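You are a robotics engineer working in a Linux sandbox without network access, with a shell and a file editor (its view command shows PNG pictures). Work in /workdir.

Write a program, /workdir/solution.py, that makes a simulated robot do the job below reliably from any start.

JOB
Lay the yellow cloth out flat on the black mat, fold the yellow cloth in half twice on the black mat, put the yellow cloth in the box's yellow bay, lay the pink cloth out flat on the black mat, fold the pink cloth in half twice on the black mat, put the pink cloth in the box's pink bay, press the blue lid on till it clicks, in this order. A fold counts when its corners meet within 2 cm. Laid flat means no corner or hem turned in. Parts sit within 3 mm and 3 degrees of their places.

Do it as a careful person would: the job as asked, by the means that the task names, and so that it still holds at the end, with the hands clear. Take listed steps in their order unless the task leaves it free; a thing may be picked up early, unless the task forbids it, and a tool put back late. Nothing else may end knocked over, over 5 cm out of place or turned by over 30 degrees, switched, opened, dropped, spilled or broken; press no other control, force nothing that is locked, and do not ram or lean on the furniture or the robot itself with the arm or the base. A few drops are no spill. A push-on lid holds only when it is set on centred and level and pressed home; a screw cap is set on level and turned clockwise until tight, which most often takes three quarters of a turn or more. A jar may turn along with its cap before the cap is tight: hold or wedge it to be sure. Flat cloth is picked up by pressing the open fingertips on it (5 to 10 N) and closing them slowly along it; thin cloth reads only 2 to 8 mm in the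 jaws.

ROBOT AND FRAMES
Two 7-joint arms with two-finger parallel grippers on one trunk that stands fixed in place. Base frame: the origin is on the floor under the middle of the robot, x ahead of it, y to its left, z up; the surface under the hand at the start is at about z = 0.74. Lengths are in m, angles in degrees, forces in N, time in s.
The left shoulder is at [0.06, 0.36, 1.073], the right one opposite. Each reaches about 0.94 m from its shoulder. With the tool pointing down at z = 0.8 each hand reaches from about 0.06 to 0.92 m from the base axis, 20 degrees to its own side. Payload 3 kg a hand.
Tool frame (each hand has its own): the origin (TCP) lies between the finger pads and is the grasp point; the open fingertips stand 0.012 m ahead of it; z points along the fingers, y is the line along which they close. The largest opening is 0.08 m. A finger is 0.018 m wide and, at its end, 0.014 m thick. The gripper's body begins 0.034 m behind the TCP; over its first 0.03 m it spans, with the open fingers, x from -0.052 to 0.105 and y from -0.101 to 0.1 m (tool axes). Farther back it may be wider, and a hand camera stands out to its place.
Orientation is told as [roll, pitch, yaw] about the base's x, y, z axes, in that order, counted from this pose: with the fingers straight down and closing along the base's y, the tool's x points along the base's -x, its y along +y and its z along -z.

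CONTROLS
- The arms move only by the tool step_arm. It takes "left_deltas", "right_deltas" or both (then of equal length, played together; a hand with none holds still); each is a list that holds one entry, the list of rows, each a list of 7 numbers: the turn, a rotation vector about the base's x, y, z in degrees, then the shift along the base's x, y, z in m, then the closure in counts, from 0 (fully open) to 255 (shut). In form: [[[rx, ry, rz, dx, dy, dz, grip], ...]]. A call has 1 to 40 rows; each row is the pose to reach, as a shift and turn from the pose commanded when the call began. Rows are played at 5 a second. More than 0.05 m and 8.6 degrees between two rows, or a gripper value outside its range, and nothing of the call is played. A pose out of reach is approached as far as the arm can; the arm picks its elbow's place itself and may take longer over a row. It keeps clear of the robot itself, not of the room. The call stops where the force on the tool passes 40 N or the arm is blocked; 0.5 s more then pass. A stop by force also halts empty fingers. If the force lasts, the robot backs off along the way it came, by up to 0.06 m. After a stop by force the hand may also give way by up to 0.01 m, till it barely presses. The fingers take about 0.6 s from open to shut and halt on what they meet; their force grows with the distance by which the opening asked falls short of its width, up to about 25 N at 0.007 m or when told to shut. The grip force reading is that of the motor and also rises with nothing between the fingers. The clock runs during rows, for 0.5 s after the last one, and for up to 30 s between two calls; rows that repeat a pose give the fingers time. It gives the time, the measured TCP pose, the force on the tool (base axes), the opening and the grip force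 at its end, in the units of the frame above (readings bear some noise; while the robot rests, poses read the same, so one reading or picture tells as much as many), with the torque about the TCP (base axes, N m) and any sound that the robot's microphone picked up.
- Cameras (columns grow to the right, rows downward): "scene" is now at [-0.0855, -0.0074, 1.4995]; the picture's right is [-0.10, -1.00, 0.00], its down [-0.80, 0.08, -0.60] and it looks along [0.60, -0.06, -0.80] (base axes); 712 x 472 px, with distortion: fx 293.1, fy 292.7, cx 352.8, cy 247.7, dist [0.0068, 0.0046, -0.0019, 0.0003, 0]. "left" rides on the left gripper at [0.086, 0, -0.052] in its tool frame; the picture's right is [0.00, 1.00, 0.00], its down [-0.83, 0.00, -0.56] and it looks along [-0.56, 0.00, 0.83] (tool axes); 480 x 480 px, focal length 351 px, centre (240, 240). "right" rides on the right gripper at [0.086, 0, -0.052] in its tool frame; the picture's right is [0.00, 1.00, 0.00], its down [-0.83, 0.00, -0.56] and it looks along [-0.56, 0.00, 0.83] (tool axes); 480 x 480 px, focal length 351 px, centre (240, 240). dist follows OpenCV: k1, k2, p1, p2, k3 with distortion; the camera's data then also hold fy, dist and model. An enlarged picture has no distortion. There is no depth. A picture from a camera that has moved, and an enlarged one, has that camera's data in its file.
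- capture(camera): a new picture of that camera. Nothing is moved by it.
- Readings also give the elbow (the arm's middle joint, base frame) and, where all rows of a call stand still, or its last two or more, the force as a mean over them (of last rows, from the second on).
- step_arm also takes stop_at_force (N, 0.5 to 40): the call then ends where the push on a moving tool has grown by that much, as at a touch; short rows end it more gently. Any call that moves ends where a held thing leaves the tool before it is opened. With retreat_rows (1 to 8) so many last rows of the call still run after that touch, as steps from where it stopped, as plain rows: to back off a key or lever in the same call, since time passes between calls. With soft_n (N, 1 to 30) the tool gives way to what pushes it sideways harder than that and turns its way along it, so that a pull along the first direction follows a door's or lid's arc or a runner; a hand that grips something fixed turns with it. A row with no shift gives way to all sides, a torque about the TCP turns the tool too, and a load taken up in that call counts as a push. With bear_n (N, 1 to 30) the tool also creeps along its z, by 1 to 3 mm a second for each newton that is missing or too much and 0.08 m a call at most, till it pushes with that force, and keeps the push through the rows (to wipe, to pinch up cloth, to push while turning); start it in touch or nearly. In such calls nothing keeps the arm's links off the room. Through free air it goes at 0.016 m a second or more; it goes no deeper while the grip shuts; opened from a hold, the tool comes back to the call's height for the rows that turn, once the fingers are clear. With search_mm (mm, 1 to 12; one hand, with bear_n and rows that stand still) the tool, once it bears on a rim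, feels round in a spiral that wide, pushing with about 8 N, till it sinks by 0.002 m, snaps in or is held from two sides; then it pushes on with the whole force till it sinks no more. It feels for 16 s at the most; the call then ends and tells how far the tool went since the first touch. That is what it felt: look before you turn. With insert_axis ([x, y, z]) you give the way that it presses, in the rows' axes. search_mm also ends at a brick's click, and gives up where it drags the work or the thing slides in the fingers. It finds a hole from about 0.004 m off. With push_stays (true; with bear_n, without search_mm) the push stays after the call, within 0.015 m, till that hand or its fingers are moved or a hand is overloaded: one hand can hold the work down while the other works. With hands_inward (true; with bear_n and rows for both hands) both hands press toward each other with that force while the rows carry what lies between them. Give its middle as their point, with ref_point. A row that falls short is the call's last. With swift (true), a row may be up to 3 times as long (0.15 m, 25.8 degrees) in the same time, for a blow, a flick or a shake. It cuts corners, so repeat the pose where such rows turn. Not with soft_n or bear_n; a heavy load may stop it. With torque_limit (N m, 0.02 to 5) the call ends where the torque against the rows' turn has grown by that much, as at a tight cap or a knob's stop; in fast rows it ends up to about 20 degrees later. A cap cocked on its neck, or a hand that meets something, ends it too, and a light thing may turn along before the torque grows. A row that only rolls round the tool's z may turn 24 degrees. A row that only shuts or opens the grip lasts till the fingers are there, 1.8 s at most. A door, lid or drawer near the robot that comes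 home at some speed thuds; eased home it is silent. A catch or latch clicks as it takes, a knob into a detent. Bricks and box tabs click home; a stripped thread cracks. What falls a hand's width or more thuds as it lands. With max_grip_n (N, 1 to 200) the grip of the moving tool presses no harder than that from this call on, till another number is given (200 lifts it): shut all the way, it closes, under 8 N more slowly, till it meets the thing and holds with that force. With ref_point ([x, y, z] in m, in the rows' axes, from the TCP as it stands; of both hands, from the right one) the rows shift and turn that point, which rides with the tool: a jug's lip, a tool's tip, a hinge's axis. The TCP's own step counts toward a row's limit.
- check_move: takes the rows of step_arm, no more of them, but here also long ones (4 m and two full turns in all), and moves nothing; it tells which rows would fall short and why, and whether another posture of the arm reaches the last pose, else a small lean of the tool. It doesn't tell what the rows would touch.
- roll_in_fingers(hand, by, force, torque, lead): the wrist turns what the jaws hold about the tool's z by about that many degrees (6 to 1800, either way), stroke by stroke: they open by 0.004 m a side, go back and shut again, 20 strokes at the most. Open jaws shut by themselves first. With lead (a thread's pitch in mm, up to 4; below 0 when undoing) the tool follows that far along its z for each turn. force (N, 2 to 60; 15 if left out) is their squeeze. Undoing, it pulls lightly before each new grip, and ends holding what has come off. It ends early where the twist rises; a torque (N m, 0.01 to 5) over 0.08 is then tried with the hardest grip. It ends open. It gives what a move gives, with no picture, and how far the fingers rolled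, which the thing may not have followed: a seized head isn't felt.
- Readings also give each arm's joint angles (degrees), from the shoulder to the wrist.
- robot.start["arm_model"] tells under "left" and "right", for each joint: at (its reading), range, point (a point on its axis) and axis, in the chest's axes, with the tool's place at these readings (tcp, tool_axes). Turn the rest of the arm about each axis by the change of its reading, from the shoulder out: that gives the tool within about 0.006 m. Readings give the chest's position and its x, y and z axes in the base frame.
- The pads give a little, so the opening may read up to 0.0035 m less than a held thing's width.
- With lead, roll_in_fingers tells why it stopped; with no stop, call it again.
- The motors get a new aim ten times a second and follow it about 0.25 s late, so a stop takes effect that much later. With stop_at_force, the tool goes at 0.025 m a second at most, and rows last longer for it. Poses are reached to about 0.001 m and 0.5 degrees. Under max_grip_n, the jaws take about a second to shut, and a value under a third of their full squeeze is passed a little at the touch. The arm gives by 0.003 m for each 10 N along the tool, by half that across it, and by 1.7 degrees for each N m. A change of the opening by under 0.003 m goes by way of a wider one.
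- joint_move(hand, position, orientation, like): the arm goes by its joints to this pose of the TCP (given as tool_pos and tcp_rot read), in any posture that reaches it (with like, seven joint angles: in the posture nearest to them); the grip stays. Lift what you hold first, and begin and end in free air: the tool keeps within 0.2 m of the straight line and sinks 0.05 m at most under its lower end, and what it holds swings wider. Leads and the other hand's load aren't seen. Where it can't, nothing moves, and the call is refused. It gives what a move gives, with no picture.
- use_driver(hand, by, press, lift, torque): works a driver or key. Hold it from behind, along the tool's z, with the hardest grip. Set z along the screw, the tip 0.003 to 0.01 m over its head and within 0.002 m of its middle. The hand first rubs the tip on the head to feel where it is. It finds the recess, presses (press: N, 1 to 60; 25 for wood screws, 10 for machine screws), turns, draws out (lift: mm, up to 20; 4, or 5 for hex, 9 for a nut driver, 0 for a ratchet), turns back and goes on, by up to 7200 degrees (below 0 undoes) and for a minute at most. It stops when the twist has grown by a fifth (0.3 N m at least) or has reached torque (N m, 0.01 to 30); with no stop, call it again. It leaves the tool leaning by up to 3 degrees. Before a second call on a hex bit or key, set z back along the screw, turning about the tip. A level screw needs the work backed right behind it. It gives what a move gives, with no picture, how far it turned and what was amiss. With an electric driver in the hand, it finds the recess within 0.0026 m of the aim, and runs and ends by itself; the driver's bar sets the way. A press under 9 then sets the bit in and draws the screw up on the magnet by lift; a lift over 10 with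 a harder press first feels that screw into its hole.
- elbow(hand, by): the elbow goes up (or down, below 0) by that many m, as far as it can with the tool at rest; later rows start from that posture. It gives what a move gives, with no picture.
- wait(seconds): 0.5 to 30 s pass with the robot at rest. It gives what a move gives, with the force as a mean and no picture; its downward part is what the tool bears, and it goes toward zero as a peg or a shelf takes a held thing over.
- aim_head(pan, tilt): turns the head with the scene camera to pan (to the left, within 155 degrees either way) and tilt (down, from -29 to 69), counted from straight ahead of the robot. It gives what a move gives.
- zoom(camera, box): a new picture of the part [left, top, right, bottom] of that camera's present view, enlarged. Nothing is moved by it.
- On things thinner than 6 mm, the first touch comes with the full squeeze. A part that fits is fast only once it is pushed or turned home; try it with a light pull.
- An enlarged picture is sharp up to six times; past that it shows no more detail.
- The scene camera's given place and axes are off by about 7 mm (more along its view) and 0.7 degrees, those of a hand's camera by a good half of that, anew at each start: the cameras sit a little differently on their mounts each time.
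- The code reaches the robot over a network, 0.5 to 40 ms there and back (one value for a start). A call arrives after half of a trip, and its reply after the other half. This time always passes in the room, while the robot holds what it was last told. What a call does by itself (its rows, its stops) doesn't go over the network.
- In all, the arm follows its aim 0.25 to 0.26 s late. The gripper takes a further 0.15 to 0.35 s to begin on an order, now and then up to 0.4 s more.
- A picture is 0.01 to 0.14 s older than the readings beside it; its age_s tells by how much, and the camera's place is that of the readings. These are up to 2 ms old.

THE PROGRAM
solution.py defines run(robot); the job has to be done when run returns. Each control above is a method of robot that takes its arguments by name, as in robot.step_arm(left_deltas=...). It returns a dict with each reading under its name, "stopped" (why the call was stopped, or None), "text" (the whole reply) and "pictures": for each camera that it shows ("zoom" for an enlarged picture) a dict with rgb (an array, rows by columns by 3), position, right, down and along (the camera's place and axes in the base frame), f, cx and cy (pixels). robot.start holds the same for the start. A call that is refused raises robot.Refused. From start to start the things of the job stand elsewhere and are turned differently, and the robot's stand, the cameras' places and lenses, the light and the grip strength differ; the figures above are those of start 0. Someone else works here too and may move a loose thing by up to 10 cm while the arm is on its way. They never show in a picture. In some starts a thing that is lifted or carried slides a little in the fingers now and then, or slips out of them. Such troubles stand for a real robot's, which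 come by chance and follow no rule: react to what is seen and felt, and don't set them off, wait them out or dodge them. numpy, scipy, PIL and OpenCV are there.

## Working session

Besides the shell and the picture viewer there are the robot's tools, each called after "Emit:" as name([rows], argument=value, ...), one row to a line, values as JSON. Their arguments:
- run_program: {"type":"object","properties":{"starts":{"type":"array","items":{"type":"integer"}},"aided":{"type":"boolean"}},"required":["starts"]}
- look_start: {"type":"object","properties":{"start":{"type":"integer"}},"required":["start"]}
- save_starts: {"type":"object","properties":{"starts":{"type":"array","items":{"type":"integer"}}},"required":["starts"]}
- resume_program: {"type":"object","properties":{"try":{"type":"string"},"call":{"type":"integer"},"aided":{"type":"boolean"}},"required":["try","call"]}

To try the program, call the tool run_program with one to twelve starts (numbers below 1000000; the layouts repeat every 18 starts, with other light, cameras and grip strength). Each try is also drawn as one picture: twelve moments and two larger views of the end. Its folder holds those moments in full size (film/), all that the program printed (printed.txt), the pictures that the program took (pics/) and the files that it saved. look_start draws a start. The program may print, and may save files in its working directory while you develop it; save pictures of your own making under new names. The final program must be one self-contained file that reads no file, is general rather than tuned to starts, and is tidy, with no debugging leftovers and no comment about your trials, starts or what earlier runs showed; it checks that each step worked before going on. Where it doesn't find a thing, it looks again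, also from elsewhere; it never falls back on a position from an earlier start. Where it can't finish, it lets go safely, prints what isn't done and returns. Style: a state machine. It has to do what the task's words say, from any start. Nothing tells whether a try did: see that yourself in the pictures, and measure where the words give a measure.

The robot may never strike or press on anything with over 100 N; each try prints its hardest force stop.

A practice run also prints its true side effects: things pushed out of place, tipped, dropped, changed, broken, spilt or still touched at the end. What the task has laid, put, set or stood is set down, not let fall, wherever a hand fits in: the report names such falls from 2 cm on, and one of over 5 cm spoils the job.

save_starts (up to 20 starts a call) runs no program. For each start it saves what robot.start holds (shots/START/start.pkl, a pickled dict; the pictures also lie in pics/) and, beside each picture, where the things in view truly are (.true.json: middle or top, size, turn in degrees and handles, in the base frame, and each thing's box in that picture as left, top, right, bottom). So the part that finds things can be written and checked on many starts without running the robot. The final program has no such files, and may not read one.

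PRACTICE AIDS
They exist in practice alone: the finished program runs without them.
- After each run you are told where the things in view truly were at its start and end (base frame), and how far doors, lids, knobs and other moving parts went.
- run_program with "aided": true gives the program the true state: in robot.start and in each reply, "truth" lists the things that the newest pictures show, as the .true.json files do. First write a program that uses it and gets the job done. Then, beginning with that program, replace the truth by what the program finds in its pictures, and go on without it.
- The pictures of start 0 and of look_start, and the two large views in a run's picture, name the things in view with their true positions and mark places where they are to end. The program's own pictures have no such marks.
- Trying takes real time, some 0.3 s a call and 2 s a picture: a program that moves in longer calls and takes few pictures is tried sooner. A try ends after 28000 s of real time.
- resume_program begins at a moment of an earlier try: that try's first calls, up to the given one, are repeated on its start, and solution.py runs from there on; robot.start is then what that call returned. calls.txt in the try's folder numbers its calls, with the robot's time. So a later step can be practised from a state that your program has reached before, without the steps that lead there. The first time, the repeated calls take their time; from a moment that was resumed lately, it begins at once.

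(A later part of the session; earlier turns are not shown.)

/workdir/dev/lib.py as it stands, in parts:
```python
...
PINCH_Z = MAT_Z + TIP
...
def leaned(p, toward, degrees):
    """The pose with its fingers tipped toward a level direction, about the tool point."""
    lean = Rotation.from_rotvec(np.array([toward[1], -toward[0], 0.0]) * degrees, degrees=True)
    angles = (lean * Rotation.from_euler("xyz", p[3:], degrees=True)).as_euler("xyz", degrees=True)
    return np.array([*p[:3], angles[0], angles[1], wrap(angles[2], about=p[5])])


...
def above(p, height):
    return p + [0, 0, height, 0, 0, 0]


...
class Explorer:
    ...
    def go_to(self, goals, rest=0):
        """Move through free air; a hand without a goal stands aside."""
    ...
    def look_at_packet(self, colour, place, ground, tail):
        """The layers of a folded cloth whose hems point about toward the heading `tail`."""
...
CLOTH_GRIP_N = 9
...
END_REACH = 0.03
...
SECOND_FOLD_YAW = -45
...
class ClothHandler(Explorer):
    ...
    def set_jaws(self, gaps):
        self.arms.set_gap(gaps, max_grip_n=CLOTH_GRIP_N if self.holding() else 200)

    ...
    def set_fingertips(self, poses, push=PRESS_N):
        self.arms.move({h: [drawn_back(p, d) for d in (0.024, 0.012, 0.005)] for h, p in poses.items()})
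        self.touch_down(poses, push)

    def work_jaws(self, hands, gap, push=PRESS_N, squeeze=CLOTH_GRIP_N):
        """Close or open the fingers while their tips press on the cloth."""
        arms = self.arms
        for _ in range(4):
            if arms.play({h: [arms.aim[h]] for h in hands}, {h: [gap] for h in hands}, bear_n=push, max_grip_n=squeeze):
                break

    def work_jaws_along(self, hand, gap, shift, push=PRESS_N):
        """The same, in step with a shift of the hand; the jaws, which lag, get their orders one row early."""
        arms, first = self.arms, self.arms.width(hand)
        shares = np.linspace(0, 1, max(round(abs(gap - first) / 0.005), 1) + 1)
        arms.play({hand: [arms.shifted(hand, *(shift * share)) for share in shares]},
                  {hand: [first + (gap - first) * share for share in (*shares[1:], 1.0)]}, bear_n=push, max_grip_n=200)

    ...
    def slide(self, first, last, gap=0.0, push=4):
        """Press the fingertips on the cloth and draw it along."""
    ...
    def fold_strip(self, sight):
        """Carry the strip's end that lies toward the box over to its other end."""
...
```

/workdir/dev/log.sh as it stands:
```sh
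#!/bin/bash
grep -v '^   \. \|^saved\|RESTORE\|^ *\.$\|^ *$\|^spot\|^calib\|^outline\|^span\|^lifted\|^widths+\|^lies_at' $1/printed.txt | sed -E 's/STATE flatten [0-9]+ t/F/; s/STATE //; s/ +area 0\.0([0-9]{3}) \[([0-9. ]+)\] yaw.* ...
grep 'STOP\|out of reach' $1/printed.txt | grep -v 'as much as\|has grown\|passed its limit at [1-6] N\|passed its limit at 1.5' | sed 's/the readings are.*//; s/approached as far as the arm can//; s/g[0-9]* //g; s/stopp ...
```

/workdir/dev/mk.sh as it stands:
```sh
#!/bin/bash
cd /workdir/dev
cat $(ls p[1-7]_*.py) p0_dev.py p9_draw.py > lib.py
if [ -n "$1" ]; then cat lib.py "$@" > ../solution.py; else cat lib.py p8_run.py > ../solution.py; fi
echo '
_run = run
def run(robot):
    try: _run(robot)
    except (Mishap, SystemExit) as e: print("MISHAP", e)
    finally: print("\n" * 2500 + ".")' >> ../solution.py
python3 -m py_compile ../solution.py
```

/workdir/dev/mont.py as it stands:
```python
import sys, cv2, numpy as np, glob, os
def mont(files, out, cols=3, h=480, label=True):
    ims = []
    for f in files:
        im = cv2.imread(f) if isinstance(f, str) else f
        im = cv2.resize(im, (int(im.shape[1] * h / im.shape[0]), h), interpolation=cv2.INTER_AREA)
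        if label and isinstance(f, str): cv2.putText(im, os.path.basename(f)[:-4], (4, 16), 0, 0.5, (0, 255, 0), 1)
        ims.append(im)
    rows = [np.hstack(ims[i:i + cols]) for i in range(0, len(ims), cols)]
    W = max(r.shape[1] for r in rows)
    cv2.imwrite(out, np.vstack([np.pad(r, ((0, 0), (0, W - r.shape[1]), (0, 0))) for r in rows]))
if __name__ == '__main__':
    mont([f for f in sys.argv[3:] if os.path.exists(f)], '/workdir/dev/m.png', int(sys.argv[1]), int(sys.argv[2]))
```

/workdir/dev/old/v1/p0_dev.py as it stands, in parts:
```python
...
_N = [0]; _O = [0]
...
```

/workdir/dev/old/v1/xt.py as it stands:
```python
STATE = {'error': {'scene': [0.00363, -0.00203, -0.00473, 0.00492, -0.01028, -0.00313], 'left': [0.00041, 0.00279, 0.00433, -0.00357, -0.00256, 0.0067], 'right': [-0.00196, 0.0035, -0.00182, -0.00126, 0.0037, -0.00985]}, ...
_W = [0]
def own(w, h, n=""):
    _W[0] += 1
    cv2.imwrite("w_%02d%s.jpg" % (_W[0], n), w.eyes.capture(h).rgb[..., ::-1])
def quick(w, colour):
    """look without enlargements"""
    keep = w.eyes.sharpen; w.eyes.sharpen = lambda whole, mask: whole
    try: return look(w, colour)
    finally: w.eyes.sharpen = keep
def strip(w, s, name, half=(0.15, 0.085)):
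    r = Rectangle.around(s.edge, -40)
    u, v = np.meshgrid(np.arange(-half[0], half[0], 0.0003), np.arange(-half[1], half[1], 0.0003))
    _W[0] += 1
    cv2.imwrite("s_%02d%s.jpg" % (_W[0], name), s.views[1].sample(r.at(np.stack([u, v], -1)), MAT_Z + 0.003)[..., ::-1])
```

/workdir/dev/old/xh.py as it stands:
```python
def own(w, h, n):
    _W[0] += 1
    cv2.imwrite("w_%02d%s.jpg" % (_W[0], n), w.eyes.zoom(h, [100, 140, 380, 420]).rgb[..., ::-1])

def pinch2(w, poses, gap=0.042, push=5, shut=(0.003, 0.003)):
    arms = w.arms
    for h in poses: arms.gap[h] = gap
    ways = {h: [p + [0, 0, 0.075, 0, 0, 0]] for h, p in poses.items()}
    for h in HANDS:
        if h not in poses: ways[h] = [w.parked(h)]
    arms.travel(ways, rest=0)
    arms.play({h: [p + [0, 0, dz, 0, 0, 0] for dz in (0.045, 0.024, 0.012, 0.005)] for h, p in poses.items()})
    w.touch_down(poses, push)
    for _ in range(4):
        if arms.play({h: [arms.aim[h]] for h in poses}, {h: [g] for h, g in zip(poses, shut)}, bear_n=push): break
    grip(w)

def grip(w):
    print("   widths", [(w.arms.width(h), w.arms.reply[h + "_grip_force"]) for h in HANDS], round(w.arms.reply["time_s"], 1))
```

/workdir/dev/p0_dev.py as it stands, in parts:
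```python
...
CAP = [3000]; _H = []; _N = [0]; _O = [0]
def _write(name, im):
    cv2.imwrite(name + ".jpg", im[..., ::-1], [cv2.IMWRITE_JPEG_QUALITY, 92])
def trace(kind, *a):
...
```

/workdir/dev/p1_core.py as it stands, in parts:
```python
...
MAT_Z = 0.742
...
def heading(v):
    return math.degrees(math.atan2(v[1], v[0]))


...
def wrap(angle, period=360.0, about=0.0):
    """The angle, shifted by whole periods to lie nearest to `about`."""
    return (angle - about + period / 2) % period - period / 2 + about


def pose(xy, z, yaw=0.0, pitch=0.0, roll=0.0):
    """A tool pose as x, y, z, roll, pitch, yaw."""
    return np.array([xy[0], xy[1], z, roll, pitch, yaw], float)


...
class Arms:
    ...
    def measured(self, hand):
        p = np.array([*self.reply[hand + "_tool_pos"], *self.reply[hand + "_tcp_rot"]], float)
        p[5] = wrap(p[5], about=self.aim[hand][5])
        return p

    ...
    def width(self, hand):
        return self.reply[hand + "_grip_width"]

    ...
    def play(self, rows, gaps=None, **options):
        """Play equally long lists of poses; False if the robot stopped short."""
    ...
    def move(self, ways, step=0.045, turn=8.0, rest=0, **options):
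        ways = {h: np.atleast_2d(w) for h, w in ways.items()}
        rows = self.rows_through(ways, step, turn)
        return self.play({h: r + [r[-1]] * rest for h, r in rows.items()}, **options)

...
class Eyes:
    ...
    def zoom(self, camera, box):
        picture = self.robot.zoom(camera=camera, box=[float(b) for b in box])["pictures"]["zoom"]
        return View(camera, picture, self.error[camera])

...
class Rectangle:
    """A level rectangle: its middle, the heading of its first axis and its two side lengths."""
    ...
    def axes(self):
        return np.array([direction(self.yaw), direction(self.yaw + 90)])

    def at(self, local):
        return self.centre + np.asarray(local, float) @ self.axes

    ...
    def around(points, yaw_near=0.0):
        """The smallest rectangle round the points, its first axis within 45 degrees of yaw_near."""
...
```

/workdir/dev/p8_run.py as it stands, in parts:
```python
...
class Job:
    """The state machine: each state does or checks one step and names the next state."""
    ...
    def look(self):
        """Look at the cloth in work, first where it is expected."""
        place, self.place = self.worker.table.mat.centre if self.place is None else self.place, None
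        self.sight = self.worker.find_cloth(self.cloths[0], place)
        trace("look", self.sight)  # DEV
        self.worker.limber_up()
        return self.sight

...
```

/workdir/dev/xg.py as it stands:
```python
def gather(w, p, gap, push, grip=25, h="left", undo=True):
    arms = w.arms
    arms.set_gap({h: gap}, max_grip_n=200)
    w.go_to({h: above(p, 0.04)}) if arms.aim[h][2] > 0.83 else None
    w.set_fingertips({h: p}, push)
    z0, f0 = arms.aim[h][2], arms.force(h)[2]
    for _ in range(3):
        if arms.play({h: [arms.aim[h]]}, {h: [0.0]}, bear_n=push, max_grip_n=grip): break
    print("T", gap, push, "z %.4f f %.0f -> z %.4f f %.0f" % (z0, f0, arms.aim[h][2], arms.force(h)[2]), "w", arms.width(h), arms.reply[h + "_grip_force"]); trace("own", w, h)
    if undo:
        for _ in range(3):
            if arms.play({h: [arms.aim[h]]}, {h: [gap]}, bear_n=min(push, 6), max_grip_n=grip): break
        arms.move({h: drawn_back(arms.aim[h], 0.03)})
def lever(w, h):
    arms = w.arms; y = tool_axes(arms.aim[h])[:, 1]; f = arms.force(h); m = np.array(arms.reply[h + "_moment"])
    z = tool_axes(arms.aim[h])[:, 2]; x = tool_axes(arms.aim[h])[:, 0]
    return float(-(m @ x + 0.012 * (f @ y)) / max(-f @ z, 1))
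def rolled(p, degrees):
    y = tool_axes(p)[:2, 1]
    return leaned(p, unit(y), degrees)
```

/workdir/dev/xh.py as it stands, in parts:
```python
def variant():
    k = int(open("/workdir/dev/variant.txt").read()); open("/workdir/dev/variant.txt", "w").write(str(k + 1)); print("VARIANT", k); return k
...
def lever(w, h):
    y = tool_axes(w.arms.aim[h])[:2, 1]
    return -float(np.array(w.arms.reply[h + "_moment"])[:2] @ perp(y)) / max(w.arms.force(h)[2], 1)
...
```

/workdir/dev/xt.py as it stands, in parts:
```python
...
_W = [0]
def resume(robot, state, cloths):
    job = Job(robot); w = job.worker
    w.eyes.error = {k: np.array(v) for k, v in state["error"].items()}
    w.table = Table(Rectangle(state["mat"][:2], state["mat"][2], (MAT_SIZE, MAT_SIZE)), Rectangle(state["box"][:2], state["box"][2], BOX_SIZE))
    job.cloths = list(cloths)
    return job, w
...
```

```bash
cd /workdir/dev; cat >> xt.py <<'EOF'
S102 = {'error': {'scene': [-0.0046, -0.0003, 0.00508, -0.00403, -0.00247, -0.00294], 'left': [0.00185, -0.00225, -0.00082, 0.00536, -0.00726, -0.00106], 'right': [0.00105, -0.0006, -0.0011, 0.00255, -0.00117, 0.00139]}, 'mat': [0.6455, 0.0202, -0.09], 'box': [0.6555, -0.2546, -0.09]}
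S103 = {'error': {'scene': [-0.0022, 0.00994, -0.00726, 0.00292, -0.00456, -0.00235], 'left': [-0.00019, 0.00157, 0.00076, -0.00598, 0.00129, 0.00475], 'right': [0.00368, 4e-05, 0.00995, 0.00042, -0.00735, -0.00408]}, 'mat': [0.5446, 0.0705, -0.12], 'box': [0.5538, -0.2037, -0.19]}
EOF
cat > xb.py <<'EOF'
def rpic(w, n=""):
    _W[0] += 1; _write("%02d_w%02d%s" % (_N[0], _W[0], n), w.eyes.zoom("right", [110, 170, 370, 430]).rgb)
def scoop5(w, point, out, reach, bare=0.0, lean=3.5, clear=0.007, push=6, light=3):
    arms, h, gap = w.arms, "right", reach + clear; yaw = wrap(heading(out) + 90, 180)
    mid = point + out * (gap / 2 - reach)
    w.set_jaws({h: gap})
    if bare:
        p = pose(mid + out * bare, PINCH_Z + 0.003, yaw)
        w.go_to({h: above(p, 0.07)}); w.set_fingertips({h: p}, light)
        z = arms.aim[h][2]
        arms.move({h: [pose(mid, z, yaw)] * 2}, step=0.004, bear_n=light)
        arms.play({h: [leaned(pose(mid, z - 0.001, yaw), -out, lean)] * 3}, bear_n=push)
    else:
        p = leaned(pose(mid, PINCH_Z + 0.002, yaw), -out, lean)
        w.go_to({h: above(p, 0.07)}); w.set_fingertips({h: p}, push)
    rpic(w); print("@ lever %.0f" % (1000 * lever(w, h)), arms.measured(h).round(4))
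    w.work_jaws_along(h, 0.012, -out * (gap - 0.008) / 2, push); rpic(w)
    w.work_jaws([h], 0.0, push, 2 * CLOTH_GRIP_N)
    print("scooped", arms.width(h)); rpic(w)
    return arms.width(h)
EOF
cat > e62.py <<'EOF'
def run(robot):
    job, w = resume(robot, S102, ["yellow"]); arms = w.arms
    shear, kw = [(0.005, dict()), (0.005, dict(bare=0.010)), (0, dict(bare=0.006)), (0, dict(bare=0.010))][variant()]
    s = job.look()
    if shear:
        r = Rectangle.around(s.edge, SECOND_FOLD_YAW); out = r.axes[0]; a = r.at([0.08, 0.01]); yaw = wrap(heading(out) + 90, 180)
        w.slide(*({"right": pose(q, PINCH_Z + 0.003, yaw)} for q in (a, a + out * (shear + 0.001))), push=3)
        s = job.look()
    trace("shape", "strip", s)
    w.scoop = lambda point, out, reach: scoop5(w, point, out, reach, **kw)
    w.fold_strip(s)
    s = job.look(); w.look_at_packet("yellow", s.centre, MAT_Z, SECOND_FOLD_YAW + 180)
EOF
echo 0 > variant.txt; ./mk.sh p8_run.py xt.py xh.py xb.py e62.py
```

```text
(no output)
```

Emit:
resume_program(try="137_start102", call=122)

```text
start 102: the program ran to its end; ended at 185 s after 34 calls; force stops 1, the hardest at 40 N; side effects: none; picture: runs/138_start102/film.png
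truly, at the start (base frame, m): yellow cloth middle [0.546, 0.369, 0.762]; black mat top [0.645, 0.02, 0.742], turned -90.0 degrees; box's yellow bay top [0.567, -0.255, 0.744], turned -90.0 degrees; pink cloth middle [0.799, 0.299, 0.757]; box's pink bay top [0.742, -0.255, 0.744], turned -90.0 degrees; blue lid middle [0.685, -0.465, 0.757], turned -89.0 degrees; grey wipe box middle [0.655, -0.255, 0.76], turned -90.0 degrees
truly, at the end (base frame, m): yellow cloth middle [0.632, 0.125, 0.751]; black mat top [0.645, 0.02, 0.742], turned -90.0 degrees; box's yellow bay top [0.513, -0.249, 0.744], turned -88.0 degrees; pink cloth middle [0.793, 0.3, 0.753]; box's pink bay top [0.688, -0.243, 0.744], turned -88.0 degrees; blue lid middle [0.685, -0.465, 0.757], turned -89.0 degrees; grey wipe box middle [0.601, -0.246, 0.76], turned -88.0 degrees; folded work t-shirt middle [0.675, 0.678, 0.769], turned -89.0 degrees; folded work t-shirt middle [0.671, 0.668, 0.749], turned -91.0 degrees








































































































































































































































































































































































































































































































































































































































































































































































































































































































































































































































































































































































































































































































































































































































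

























































































































































































































































































































































































































































































































































































































































































































































































































































































































































































































































































































































.
```

Emit:
resume_program(try="137_start102", call=122)

```text
start 102: the program ran to its end; ended at 201 s after 46 calls; force stops 0; side effects: none; picture: runs/139_start102/film.png
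truly, at the start (base frame, m): yellow cloth middle [0.546, 0.369, 0.762]; black mat top [0.645, 0.02, 0.742], turned -90.0 degrees; box's yellow bay top [0.567, -0.255, 0.744], turned -90.0 degrees; pink cloth middle [0.799, 0.299, 0.757]; box's pink bay top [0.742, -0.255, 0.744], turned -90.0 degrees; blue lid middle [0.685, -0.465, 0.757], turned -89.0 degrees; grey wipe box middle [0.655, -0.255, 0.76], turned -90.0 degrees
truly, at the end (base frame, m): yellow cloth middle [0.6, 0.197, 0.759]; black mat top [0.645, 0.02, 0.742], turned -90.0 degrees; box's yellow bay top [0.513, -0.249, 0.744], turned -88.0 degrees; pink cloth middle [0.792, 0.3, 0.753]; box's pink bay top [0.688, -0.243, 0.744], turned -88.0 degrees; blue lid middle [0.685, -0.465, 0.757], turned -89.0 degrees; folded work t-shirt middle [0.675, 0.678, 0.769], turned -89.0 degrees; folded work t-shirt middle [0.671, 0.668, 0.749], turned -91.0 degrees












































































































































































































































































































































































































































































































































































































































































































































































































































































































































































































































































































































































































































































































































































































































































































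





















































































































































































































































































































































































































































































































































































































































































































































































































































































































































































































































































.
```

Emit:
resume_program(try="137_start102", call=122)

```text
start 102: the program ran to its end; ended at 173 s after 21 calls; force stops 0; side effects: none; picture: runs/140_start102/film.png
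truly, at the start (base frame, m): yellow cloth middle [0.546, 0.369, 0.762]; black mat top [0.645, 0.02, 0.742], turned -90.0 degrees; box's yellow bay top [0.567, -0.255, 0.744], turned -90.0 degrees; pink cloth middle [0.799, 0.299, 0.757]; box's pink bay top [0.742, -0.255, 0.744], turned -90.0 degrees; blue lid middle [0.685, -0.465, 0.757], turned -89.0 degrees; grey wipe box middle [0.655, -0.255, 0.76], turned -90.0 degrees
truly, at the end (base frame, m): yellow cloth middle [0.63, 0.129, 0.75]; black mat top [0.645, 0.02, 0.742], turned -90.0 degrees; box's yellow bay top [0.513, -0.249, 0.744], turned -88.0 degrees; pink cloth middle [0.793, 0.3, 0.753]; box's pink bay top [0.688, -0.243, 0.744], turned -88.0 degrees; blue lid middle [0.685, -0.465, 0.757], turned -89.0 degrees; grey wipe box middle [0.601, -0.246, 0.76], turned -88.0 degrees; folded work t-shirt middle [0.675, 0.678, 0.769], turned -89.0 degrees; folded work t-shirt middle [0.671, 0.668, 0.749], turned -91.0 degrees










































































































































































































































































































































































































































































































































































































































































































































































































































































































































































































































































































































































































































































































































































































































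























































































































































































































































































































































































































































































































































































































































































































































































































































































































































































































































































































































.
```

```bash
cd /workdir/dev; cat last.sh; for d in $(ls -d ../runs/* | tail -3); do ./log.sh $d 90; done; rm -f m.png; python3 mont.py 5 300 $(for d in $(ls -d ../runs/* | tail -3); do ls -tr $d/*.jpg; done)
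```

```text
#!/bin/bash
# last.sh n cols h
rm -f m.png; F=""; for d in $(ls -d ../runs/* | tail -$1); do ./log.sh $d; grep '^ *area' $d/printed.txt | tail -1; F="$F $(ls -tr $d/*.jpg)"; done; python3 mont.py $2 $3 $F; date
VARIANT 0;a235;a233;@ lever 10 [ 0.6389 883 0.7564 3.7 -0.1 21.6 ];scooped 3;MISHAP the strip's lower layer was not taken along;

VARIANT 1;a235;a234;@ lever -8 [ 0.6367 904 0.7562 3.4 -0.2 21.4 ];scooped 55;a130; layers 4;layers [, ] [427, ] 427;

VARIANT 2;a235;@ lever 5 [ 0.6373 908 0.756 3.4 0. 21. ];scooped 3;MISHAP the strip's lower layer was not taken along;
```

View /workdir/dev/m.png

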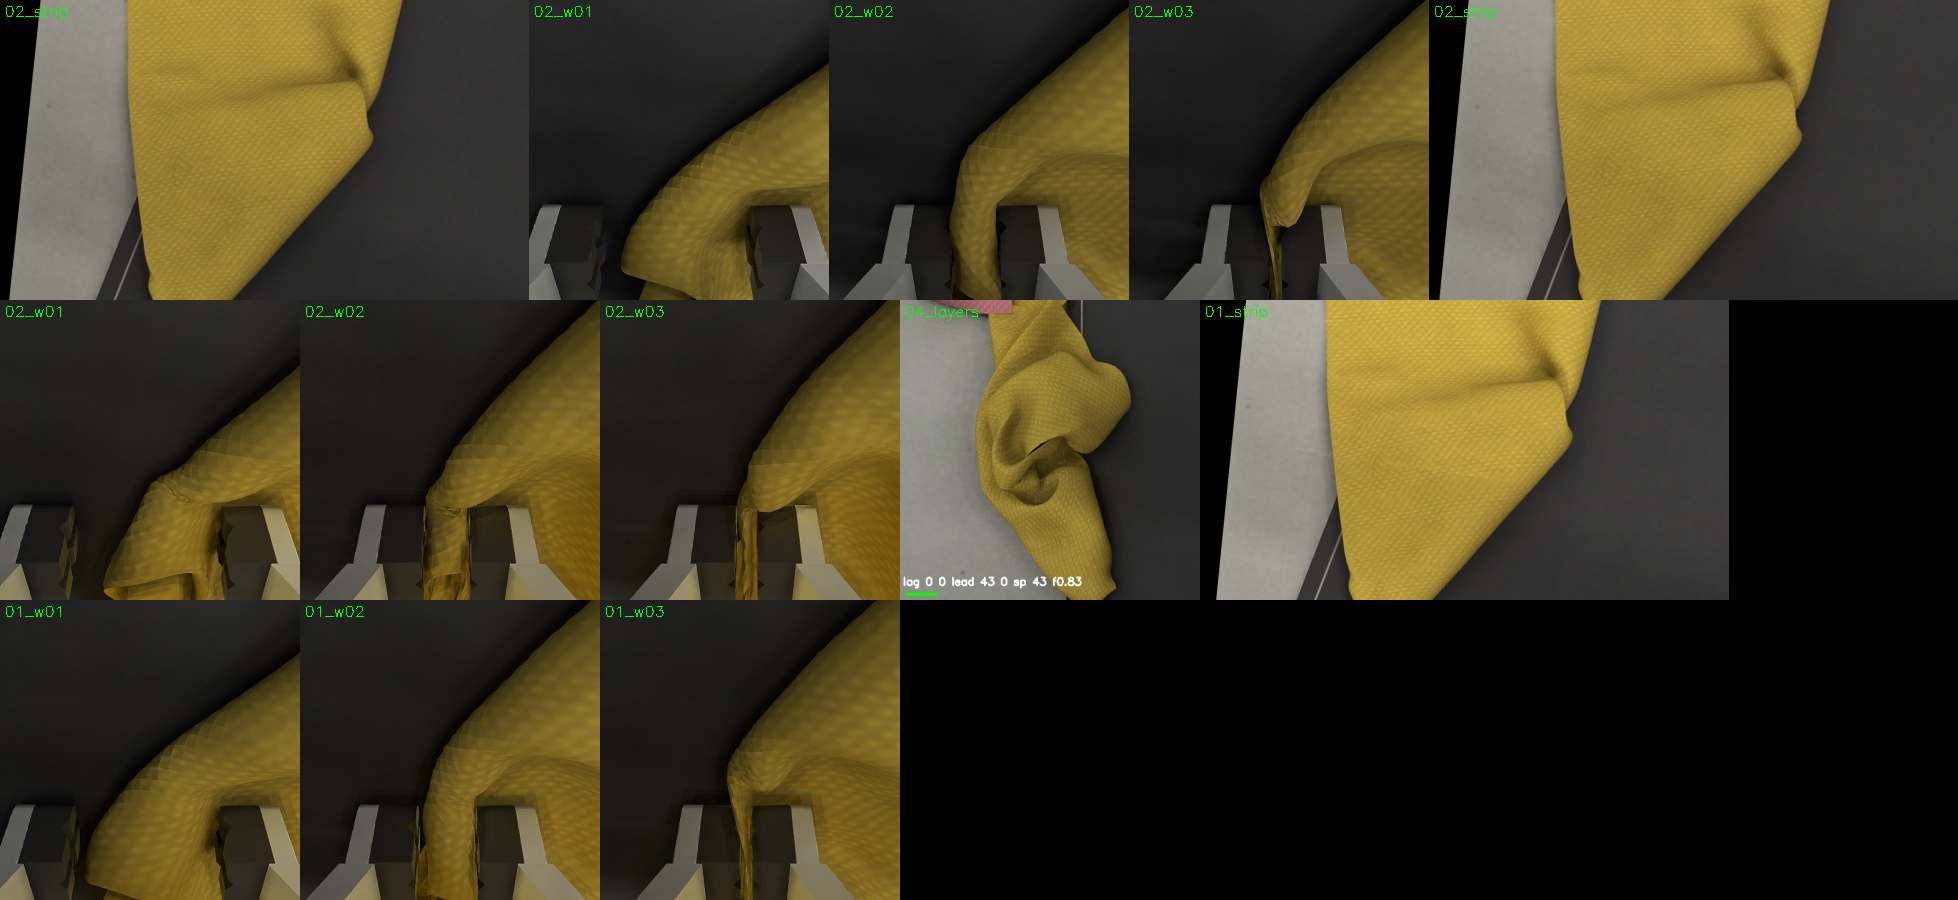

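View /workdir/runs/138_start102/film.png

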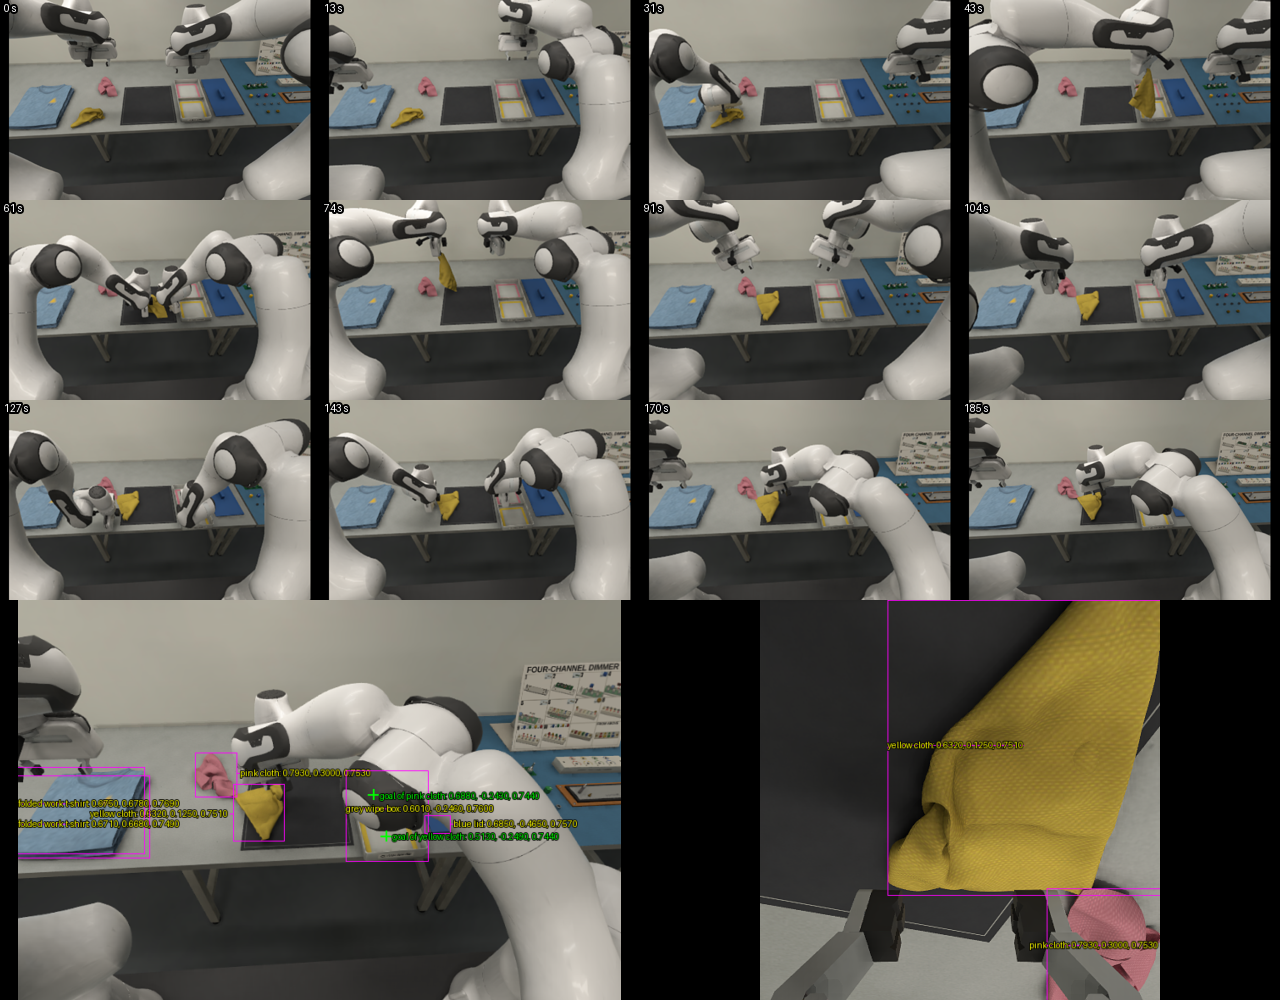

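```bash
cd /workdir/dev; cat p3_box.py; ls ../runs/138_start102 ../runs/138_start102/pics | head -40; head -5 ../runs/138_start102/printed.txt | cut -c1-300
```

```text
# ---------------------------------------------------------------- seeing the box and the lid

BAY_PLACE = {"yellow": -0.0875, "pink": 0.0875}
RIM_SIZE = (0.346, 0.172)
BAY_SIZE = 0.167
FRAME_SIZE = 0.146
PLATE_Z = 0.749
HOME_PLATE_Z = 0.783
LID_SIGHT_Z = 0.765


def bay_of(box, colour):
    return Rectangle(box.at([BAY_PLACE[colour], 0.0]), box.yaw, (BAY_SIZE, BAY_SIZE))


def spot_box(view):
    """Roughly where the yellow and the pink frame on the box's floor are, or None."""
    grid, stencil = Grid((0.55, -0.15), 0.55, 0.004), Grid((0, 0), 0.202, 0.004)
    rgb = view.from_above(grid, FLOOR_Z)
    masks = {colour: colour_mask(rgb, colour, 0.6).astype(np.float32) for colour in BAY_PLACE}
    best, found = 0.4, None
    for yaw in range(-180, 180, 5):
        scores = []
        for colour, mask in masks.items():
            beyond = bay_of(Rectangle((0, 0), yaw, BOX_SIZE), colour).outside(stencil.points) + (BAY_SIZE - FRAME_SIZE) / 2
            frame, wall = (beyond < 0) & (beyond > -0.014), (beyond > 0.004) & (beyond < 0.02)
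            scores.append(cv2.filter2D(mask, -1, (frame / frame.sum() - wall / wall.sum()).astype(np.float32)))
        score = np.sqrt(np.prod(np.maximum(scores, 0), 0))
        if score.max() > best:
            best, found = score.max(), Rectangle(grid.cells(score == score.max())[0], yaw, BOX_SIZE)
    trace("spot", float(best))  # DEV
    return found


def spot_lid(view):
    """Roughly where the deep blue lid lies, or None."""
    grid = Grid((0.55, -0.25), 0.55, 0.003)
    hsv = cv2.cvtColor(cv2.GaussianBlur(view.from_above(grid, LID_SIGHT_Z), (5, 5), 0), cv2.COLOR_RGB2HSV_FULL)
    hue = hsv[..., 0] * 360.0 / 256
    for least in (210, 207, 213, 204, 216, 200, 220):
        for blob in blobs(opened(closed((hue > least) & (hue < 245) & (hsv[..., 1] > 60), 1), 5), 4500):
            lid = Rectangle.around(grid.cells(blob))
            if lid.size[0] < lid.size[1]:
                lid = Rectangle(lid.centre, wrap(lid.yaw + 90, 180), lid.size[::-1])
            if np.abs(lid.size - BOX_SIZE).max() < 0.04:
                return Rectangle(lid.centre, lid.yaw, BOX_SIZE)
    return None


def still_there(view, lid):
    """Whether a close view shows the lid's long sides and its far end where they were."""
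    (length, width), offsets = np.array(BOX_SIZE) / 2, np.linspace(-0.016, 0.016, 65)
    sides = [[(x, sense * (width + d)) for d in offsets] for sense in (1, -1) for x in (0.09, 0.11, 0.13)]
    end = [[(length + d, y) for d in offsets] for y in (-0.04, 0.0, 0.04)]
    points = on_plate(lid, sides + end)
    steps = end_of_blue(view.sample(points[..., :2], points[..., 2]).astype(float))
    errors = np.where(steps.max(1) > 0.08, np.abs(offsets[steps.argmax(1)]), 1.0)
    trace("lies_at", steps.max(1), offsets[steps.argmax(1)]); trace("save", "hover", dict(whole=view))  # DEV
    return np.median(errors.reshape(3, 3), axis=1).max() < 0.009


def lies_in_bay(view, bay, colour):
    """Whether a view from above shows a cloth that fills its bay's frame and keeps within the bay's walls."""
    grid = Grid(bay.centre, 0.16, 0.001)
    beyond = bay.outside(grid.points)
    low, high = (colour_mask(view.from_above(grid, z), colour) for z in (FLOOR_Z + 0.006, RIM_Z))
    cloth = [blob for blob in blobs(opened(high, 2), 400) if (blob & (beyond < 0)).any()]
    trace("bay", low[beyond < -0.028].mean(), [beyond[blob].max() for blob in cloth])  # DEV
    return low[beyond < -0.028].mean() > 0.8 and all(beyond[blob].max() < 0.003 for blob in cloth)


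def bright_line(profiles):
    grey = ndimage.gaussian_filter1d(np.log(profiles.sum(2) + 10), 3.0, axis=1)
    return grey - np.maximum(np.roll(grey, 16, 1), np.roll(grey, -16, 1))


def end_of_blue(profiles):
    blueness = np.log(profiles[..., 2] + 10) - np.log(profiles[..., :2].mean(2) + 10)
    return -8 * ndimage.gaussian_filter1d(blueness, 3.0, axis=1, order=1)


def on_plate(p, local):
    """Points on a flat thing at the pose p, from their places along its length and its width."""
    return p[:3] + np.asarray(local, float) @ (tool_axes(p) @ TOOL_DOWN)[:, :2].T


def fit_plate(view, p, size, strength, reaches, level):
    """The pose near p of a rectangle on whose sides `strength` peaks, or None if too little of it shows.

    Three sides do for a rectangle that is known to be level.
    """
    normals = np.array([[1, 0], [0, 1], [-1, 0], [0, -1]])
    for reach in reaches:
        offsets = np.arange(-reach - 0.005, reach + 0.005, 0.00025)
        rays, sides = [], []
        for side, out in enumerate(normals):
            along = np.linspace(-0.44, 0.44, 24) * size[1 - side % 2]
            local = out * (size[side % 2] / 2 + offsets)[None, :, None] + perp(out) * along[:, None, None]
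            rows = [on_plate(p, local + perp(out) * s) for s in (0.0, -0.002, 0.002)]
            profiles = np.mean([view.sample(r[..., :2], r[..., 2]) for r in rows], 0)
            for row, peaks in zip(rows[0][:, 20:-20], strength(profiles)[:, 20:-20]):
                if peaks.max() > 0.02:
                    rays.append(row[np.argmax(peaks)] - view.eye)
                    sides.append(side)
        rays, sides = np.reshape(rays, (-1, 3)), np.array(sides, int)

        def misfit(q):
            axes = tool_axes(q) @ TOOL_DOWN
            eye, ways = (view.eye - q[:3]) @ axes, rays @ axes
            local = eye[:2] - ways[:, :2] * eye[2] / ways[:, 2:]
            beyond = (local * normals[sides]).sum(1) - np.take(size, sides % 2) / 2
            return np.append(beyond / 0.0005, q[3:5] * (10 if level else 0.1))

        for loss in ("soft_l1", "cauchy"):
            p = optimize.least_squares(misfit, p, loss=loss, x_scale=[0.001] * 3 + [0.3] * 3).x
    fitting = np.bincount(sides[np.abs(misfit(p)[:-2]) < 2], minlength=4)
    trace("outline", p, fitting)  # DEV
    return p if sorted(fitting)[1 if level else 0] >= 8 else None


def measure_box(view, guess):
    rim = fit_plate(view, pose(guess.centre, RIM_Z, guess.yaw), RIM_SIZE, bright_line, (0.014, 0.004), level=True)
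    return None if rim is None else Rectangle(view.raised(rim[:2], rim[2], RIM_Z), rim[5], BOX_SIZE)


def measure_lid(view, guess):
    """The pose of the lid's top; it may lean on the box."""
    edge = fit_plate(view, pose(guess.centre, LID_SIGHT_Z, wrap(guess.yaw, 180)), BOX_SIZE, end_of_blue, (0.03, 0.004),
                     level=False)
    if edge is None:
        return None
    leaning = np.linalg.norm(edge[3:5]) > 3
    return pose(edge, edge[2] + 0.003, edge[5], edge[4] * leaning, edge[3] * leaning)
../runs/138_start102:
01_sight.pkl
02_sight.pkl
02_strip.jpg
02_w01.jpg
02_w02.jpg
02_w03.jpg
calls.txt
film
film.png
pics
printed.txt
solution.py

../runs/138_start102/pics:
148_left.json
148_left.png
149_right.json
149_right.png
150_zoom.json
150_zoom.png
151_zoom.json
151_zoom.png
152_zoom.json
152_zoom.png
153_zoom.json
153_zoom.png
165_left.json
165_left.png
166_right.json
166_right.png
167_zoom.json
167_zoom.png
168_zoom.json
168_zoom.png
169_zoom.json
169_zoom.png
170_zoom.json
170_zoom.png
175_zoom.json
VARIANT 0
   . t=157.8 r208 L [0.588, 0.137, 1.048] [-24, 19, 0] F[0, 0, -1] w0.0800 g0 e[0.21, 0.35, 1.36] j23 R [0.588, -0.097, 1.052] [24, 18, 0] F[-1, 0, 0] w0.0802 g0 e[0.2, -0.28, 1.36] j35 {'swift': True} 
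saved 01_sight real 211
   area 0.0235 [0.2294 0.1547] yaw 21 fill 0.662 at [0.623 0.126]
   . t=160.3 r213 L [0.588, 0.137, 1.048] [-24, 19, 0] F[0, 0, 0] w0.0800 g0 e[0.21, 0.35, 1.37] j23 R [0.588, -0.097, 1.052] [24, 18, 0] F[0, 1, 0] w0.0002 g33 e[0.2, -0.28, 1.36] j35 {'max_grip_n': 200} 
```

```bash
cd /workdir/dev; cat > e63.py <<'EOF'
def run(robot):
    job = Job(robot); w = job.worker; arms = w.arms; CAP[0] = 640
    todo = [dict(bare=0.008), dict(bare=0.012), dict(bare=0.005), dict(bare=0.008), dict(bare=0.012), dict(bare=0.005)] * 3
    plain = w.scoop
    def scoop(point, out, reach):
        if reach != END_REACH: return plain(point, out, reach)
        kw = todo.pop(0); print("@", kw)
        width = scoop5(w, point, out, reach, **kw)
        if arms.reply["time_s"] > 480: return width
        job.record.mishaps = 9
        return 0.0
    w.scoop = scoop
    job.cloths = ["yellow"]; job.close_box = lambda: None
    job.run()
EOF
./mk.sh p8_run.py xt.py xg.py xb.py e63.py
```

```text
(no output)
```

Emit:
run_program(starts=[102,104])

```text
start 102: the program ran to its end; ended at 658 s after 542 calls; force stops 0; side effects: none; picture: runs/141_start102/film.png
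truly, at the start (base frame, m): yellow cloth middle [0.546, 0.369, 0.762]; black mat top [0.645, 0.02, 0.742], turned -90.0 degrees; box's yellow bay top [0.567, -0.255, 0.744], turned -90.0 degrees; pink cloth middle [0.799, 0.299, 0.757]; box's pink bay top [0.742, -0.255, 0.744], turned -90.0 degrees; blue lid middle [0.685, -0.465, 0.757], turned -89.0 degrees; grey wipe box middle [0.655, -0.255, 0.76], turned -90.0 degrees
truly, at the end (base frame, m): yellow cloth middle [0.591, 0.034, 0.748]; black mat top [0.645, 0.02, 0.742], turned -90.0 degrees; box's yellow bay top [0.567, -0.255, 0.744], turned -90.0 degrees; pink cloth middle [0.799, 0.299, 0.757]; box's pink bay top [0.742, -0.255, 0.744], turned -90.0 degrees; blue lid middle [0.685, -0.465, 0.757], turned -89.0 degrees; grey wipe box middle [0.655, -0.255, 0.76], turned -90.0 degrees






















































































































































































































































































































































































































































































































































































































































































































































































































































































































































































































































































































































































































































































































































































































































































































































































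











































































































































































































































































































































































































































































































































































































































































































































































































































































































































































































.

start 104: the program ran to its end; ended at 588 s after 582 calls; force stops 1, the hardest at 40 N; side effects: none; picture: runs/141_start104/film.png
truly, at the start (base frame, m): yellow cloth middle [0.575, 0.379, 0.757]; black mat top [0.645, 0.02, 0.742], turned -90.0 degrees; box's yellow bay top [0.567, -0.255, 0.744], turned -90.0 degrees; pink cloth middle [0.762, 0.373, 0.755]; box's pink bay top [0.742, -0.255, 0.744], turned -90.0 degrees; blue lid middle [0.74, -0.471, 0.757], turned 81.0 degrees; grey wipe box middle [0.655, -0.255, 0.76], turned -90.0 degrees; folded work t-shirt middle [0.675, 0.678, 0.769], turned -89.0 degrees; folded work t-shirt middle [0.671, 0.668, 0.749], turned -91.0 degrees
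truly, at the end (base frame, m): yellow cloth middle [0.568, -0.272, 0.75]; black mat top [0.645, 0.02, 0.742], turned -90.0 degrees; box's yellow bay top [0.568, -0.255, 0.744], turned -90.0 degrees; pink cloth middle [0.762, 0.373, 0.755]; box's pink bay top [0.743, -0.255, 0.744], turned -90.0 degrees; blue lid middle [0.74, -0.471, 0.757], turned 81.0 degrees; grey wipe box middle [0.655, -0.255, 0.76], turned -90.0 degrees; folded work t-shirt middle [0.675, 0.678, 0.769], turned -89.0 degrees; folded work t-shirt middle [0.671, 0.668, 0.749], turned -91.0 degrees






























































































































































































































































































































































































































































































































































































































































































































































































































































































































































































































































































































































































































































































































































































































































































































































































































































































































































































































































































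



































































































































































































































































































































































































































































































































































































































































































.
```

```bash
cd /workdir/dev; for d in $(ls -d ../runs/* | tail -2); do ./log.sh $d 60; done; rm -f m.png; python3 mont.py 6 300 $(for d in $(ls -d ../runs/* | tail -2); do ls -tr $d/*_w[0-9]*.jpg $d/*layers.jpg; done)
```

```text
survey 1 t 0;begin_cloth 1 t 11;F 17; drag 2;w [39];F 39;a302; spread 3;w [122, 27];F 70;a385; spread 4;w [49, 26];F 97;a474; spread 5;w [101, 25];F 127;a441; spread 6;w [63, 29];F 157;a485; spread 7;w [22, 29];F 188;a459; spread 8;w [64, 27];F 216;a479; spread 9;w [47, 26];F 246;a449; spread 10;w [57, 28];F 278;a485; spread 11;w [68, 57];F 311;a452; spread 12;w [62, 25];F 342;a487; spread 13;w [88, 28];F 369;a463; spread 14;w [91, 27];F 398;a488; spread 15;w [29, 25];F 425;a449; spread 16;w [97, 25];F 454;a495; spread 17;w [32, 101];F 482;a454; spread 18;w [112, 26];F 512;a489; spread 19;w [24, 11];F 539;a453; spread 20;w [106, 28];F 569;a482; spread 21;w [27, 97];F 597;a449; spread 22;w [62, 27];F 627;a477; spread 23;w [1, 28];F 658;MISHAP sim time cap;

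survey 1 t 0;begin_cloth 1 t 11;F 17; drag 2;w [49];F 39;a237; spread 3;w [, 34];w [24];F 76;a273; spread 4;w [67, 24];F 109;a476; slide 5;F 124;a575; f? 174 [0.2354, 0.2353, 0.2267, 0.2555] 28 [4, 0.83, 0.95; slide 6;F 139;a577; f? 214 [0.2412, 0.2343, 0.2258, 0.2546] 54 [0.27, 0.78, 0; spread 7;w [97, 26];F 168;a520; slide 8;F 182;a614; f? 113 [0.2462, 0.2492, 0.2258, 0.2556] 206 [0.94, 0.62, ;ear stroke [0.5242, 0.1416] 147; stroke 9;ear unfold [0.5242, 0.1416] 147; unfold 9;F 196;a622; f? 27 [0.2467, 0.2522, 0.2396, 0.2555] 55 [0.94, 0.93, 0.; slide 10;F 208;a631; f? 38 [0.2491, 0.2559, 0.2385, 0.2557] 63 [0.95, 0.92, 0.; slide 11;F 221;a633; f? 56 [0.2505, 0.2552, 0.239, 0.2562] 74 [0.96, 0.94, 0.9; spread 12;w [29, 28];F 245;a591; f? 145 [0.2602, 0.2175, 0.2508, 0.2191] 1 [0.43, 0.95, 0.; slide 13;F 260;a656; f? 26 [0.2522, 0.2554, 0.2553, 0.2539] 1 [0.93, 0.95, 0.9; flat 14;fold_once 1 t 262;w [28, 27];check_strip 1 t 284;a321;fold_again 1 t 287;@ {'bare': 8};@ lever -33 [ 0.731 -529 0.756 3.2 -0.3 49.4 ];scooped 43;fold_again: the strip's lower layer was not taken along;check_strip 2 t 305;a317;F 307; spread 16;w [28, 26];F 338;a395; spread 17;w [, 27];w [19];F 378;a310; spread 18;w [18, 27];F 407;a547; slide 19;F 422;a650; f? 103 [0.2433, 0.2517, 0.2501, 0.2531] 165 [0.74, 0.95, ;ear stroke [0.7856, 0.1564] 79; stroke 20;F 434;a644; f? 71 [0.2489, 0.2532, 0.249, 0.2456] 68 [0.84, 0.96, 0.9; slide 21;F 447;a647; f? 64 [0.2473, 0.2523, 0.2506, 0.2547] 16 [0.86, 0.96, 0.; flat 22;fold_once 2 t 449;w [24, 27];check_strip 3 t 472;a320;fold_again 2 t 475;@ {'bare': 12};@ lever -34 [ 0.7323 -544 0.7561 3.1 0.2 49.7 ];scooped 39;fold_again: the strip's lower layer was not taken along;check_strip 4 t 494;a325;fold_again 3 t 496;@ {'bare': 5};@ lever -28 [ 0.741 -677 0.756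 3.2 0. 49.7 ];scooped 4;fold_again: the strip's lower layer was not taken along;check_strip 5 t 513;a327;fold_again 4 t 515;@ {'bare': 8};@ lever -35 [ 0.7576 -779 0.7559 3.1 -0.1 49.8 ];scooped 6;check_packet 1 t 536;a160;check_corners 1 t 538; layers 27;layers [02, 84] [08, ] 85;check_corners 2 t 549; layers 28;layers [01, 03] [42, ] 43;stow 1 t 552;scooped 85;check_bay 1 t 578;bay 0.8959 [np.float64(-7642496978587376)]; layers 30;layers [119, 23] [, ] 121;check_bay 2 t 586;bay 0.9005 [np.float64(-7635234470821983)]; layers 31;layers [, 25] [45, 18] 62;close_box 1 t 588;Not done: pressing the lid on;

   . t=51.9 r130 L [0.689, 0.09, 0.756] [0, 0, -125] F[1, 0, 0] w0.0000 e[0.36, 0.3, 1.2] j-25 R [0.551, -0.088, 0.754] [0, 0, 55] F[-1, 0, 2] w0.0139 e[0.28, -0.24, 1.28] j2 {'bear_n': 5, 'max_grip_n': 9} STOP: row 1 (right hand)
   . t=486.8 r1058 L [0.451, 0.478, 1.076] [0, 0, 0] F[0, -1, 0] w0.0800 e[-0.01, 0.39, 1.39] j-8 R [0.725, -0.048, 0.757] [3, 0, 50] F[0, 0, 3] w0.0112 e[0.34, -0.21, 1.16] j13 {'bear_n': 6, 'max_grip_n': 200} STOP: row 6 (right ls: cannot access '../runs/141_start102/*_w[0-9]*.jpg': No such file or directory
ls: cannot access '../runs/141_start102/*layers.jpg': No such file or directory
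```

View /workdir/dev/m.png

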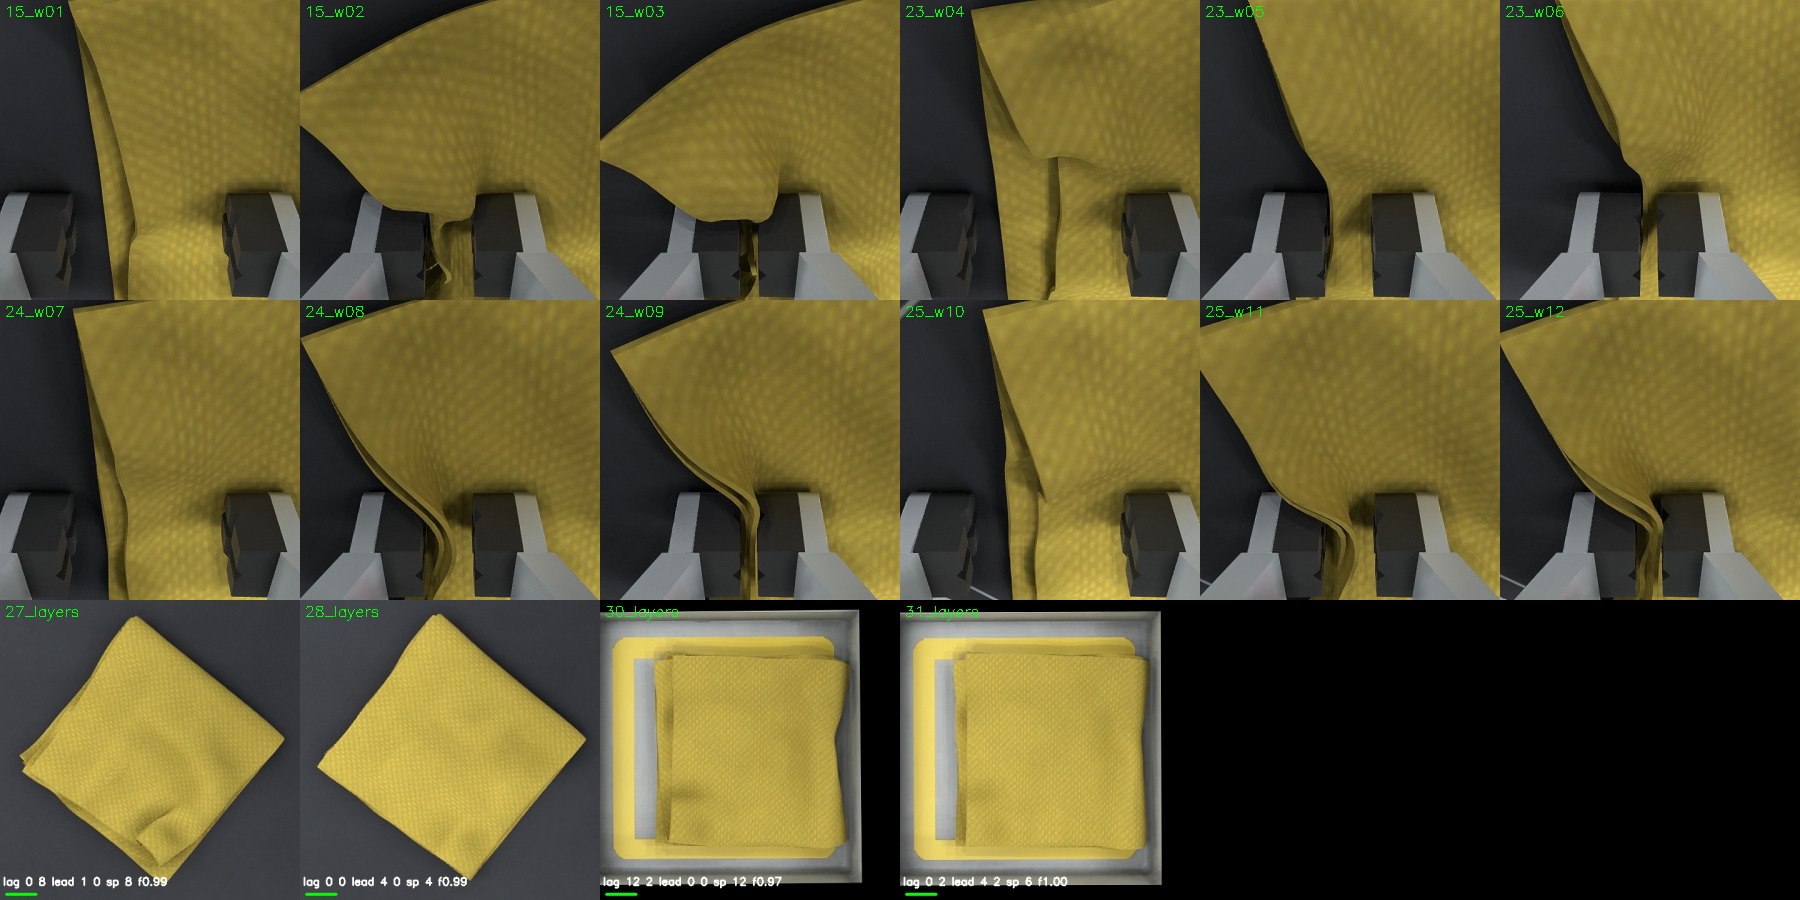

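```bash
cd /workdir/dev; rm -f m.png m2.png; python3 mont.py 5 380 $(ls ../runs/141_start102/*_spread.jpg | head -15); cp m.png m2.png; python3 mont.py 6 300 $(for n in 124 125 126 127; do ls ../runs/${n}_start1/*.jpg; done)
```

```text
(no output)
```

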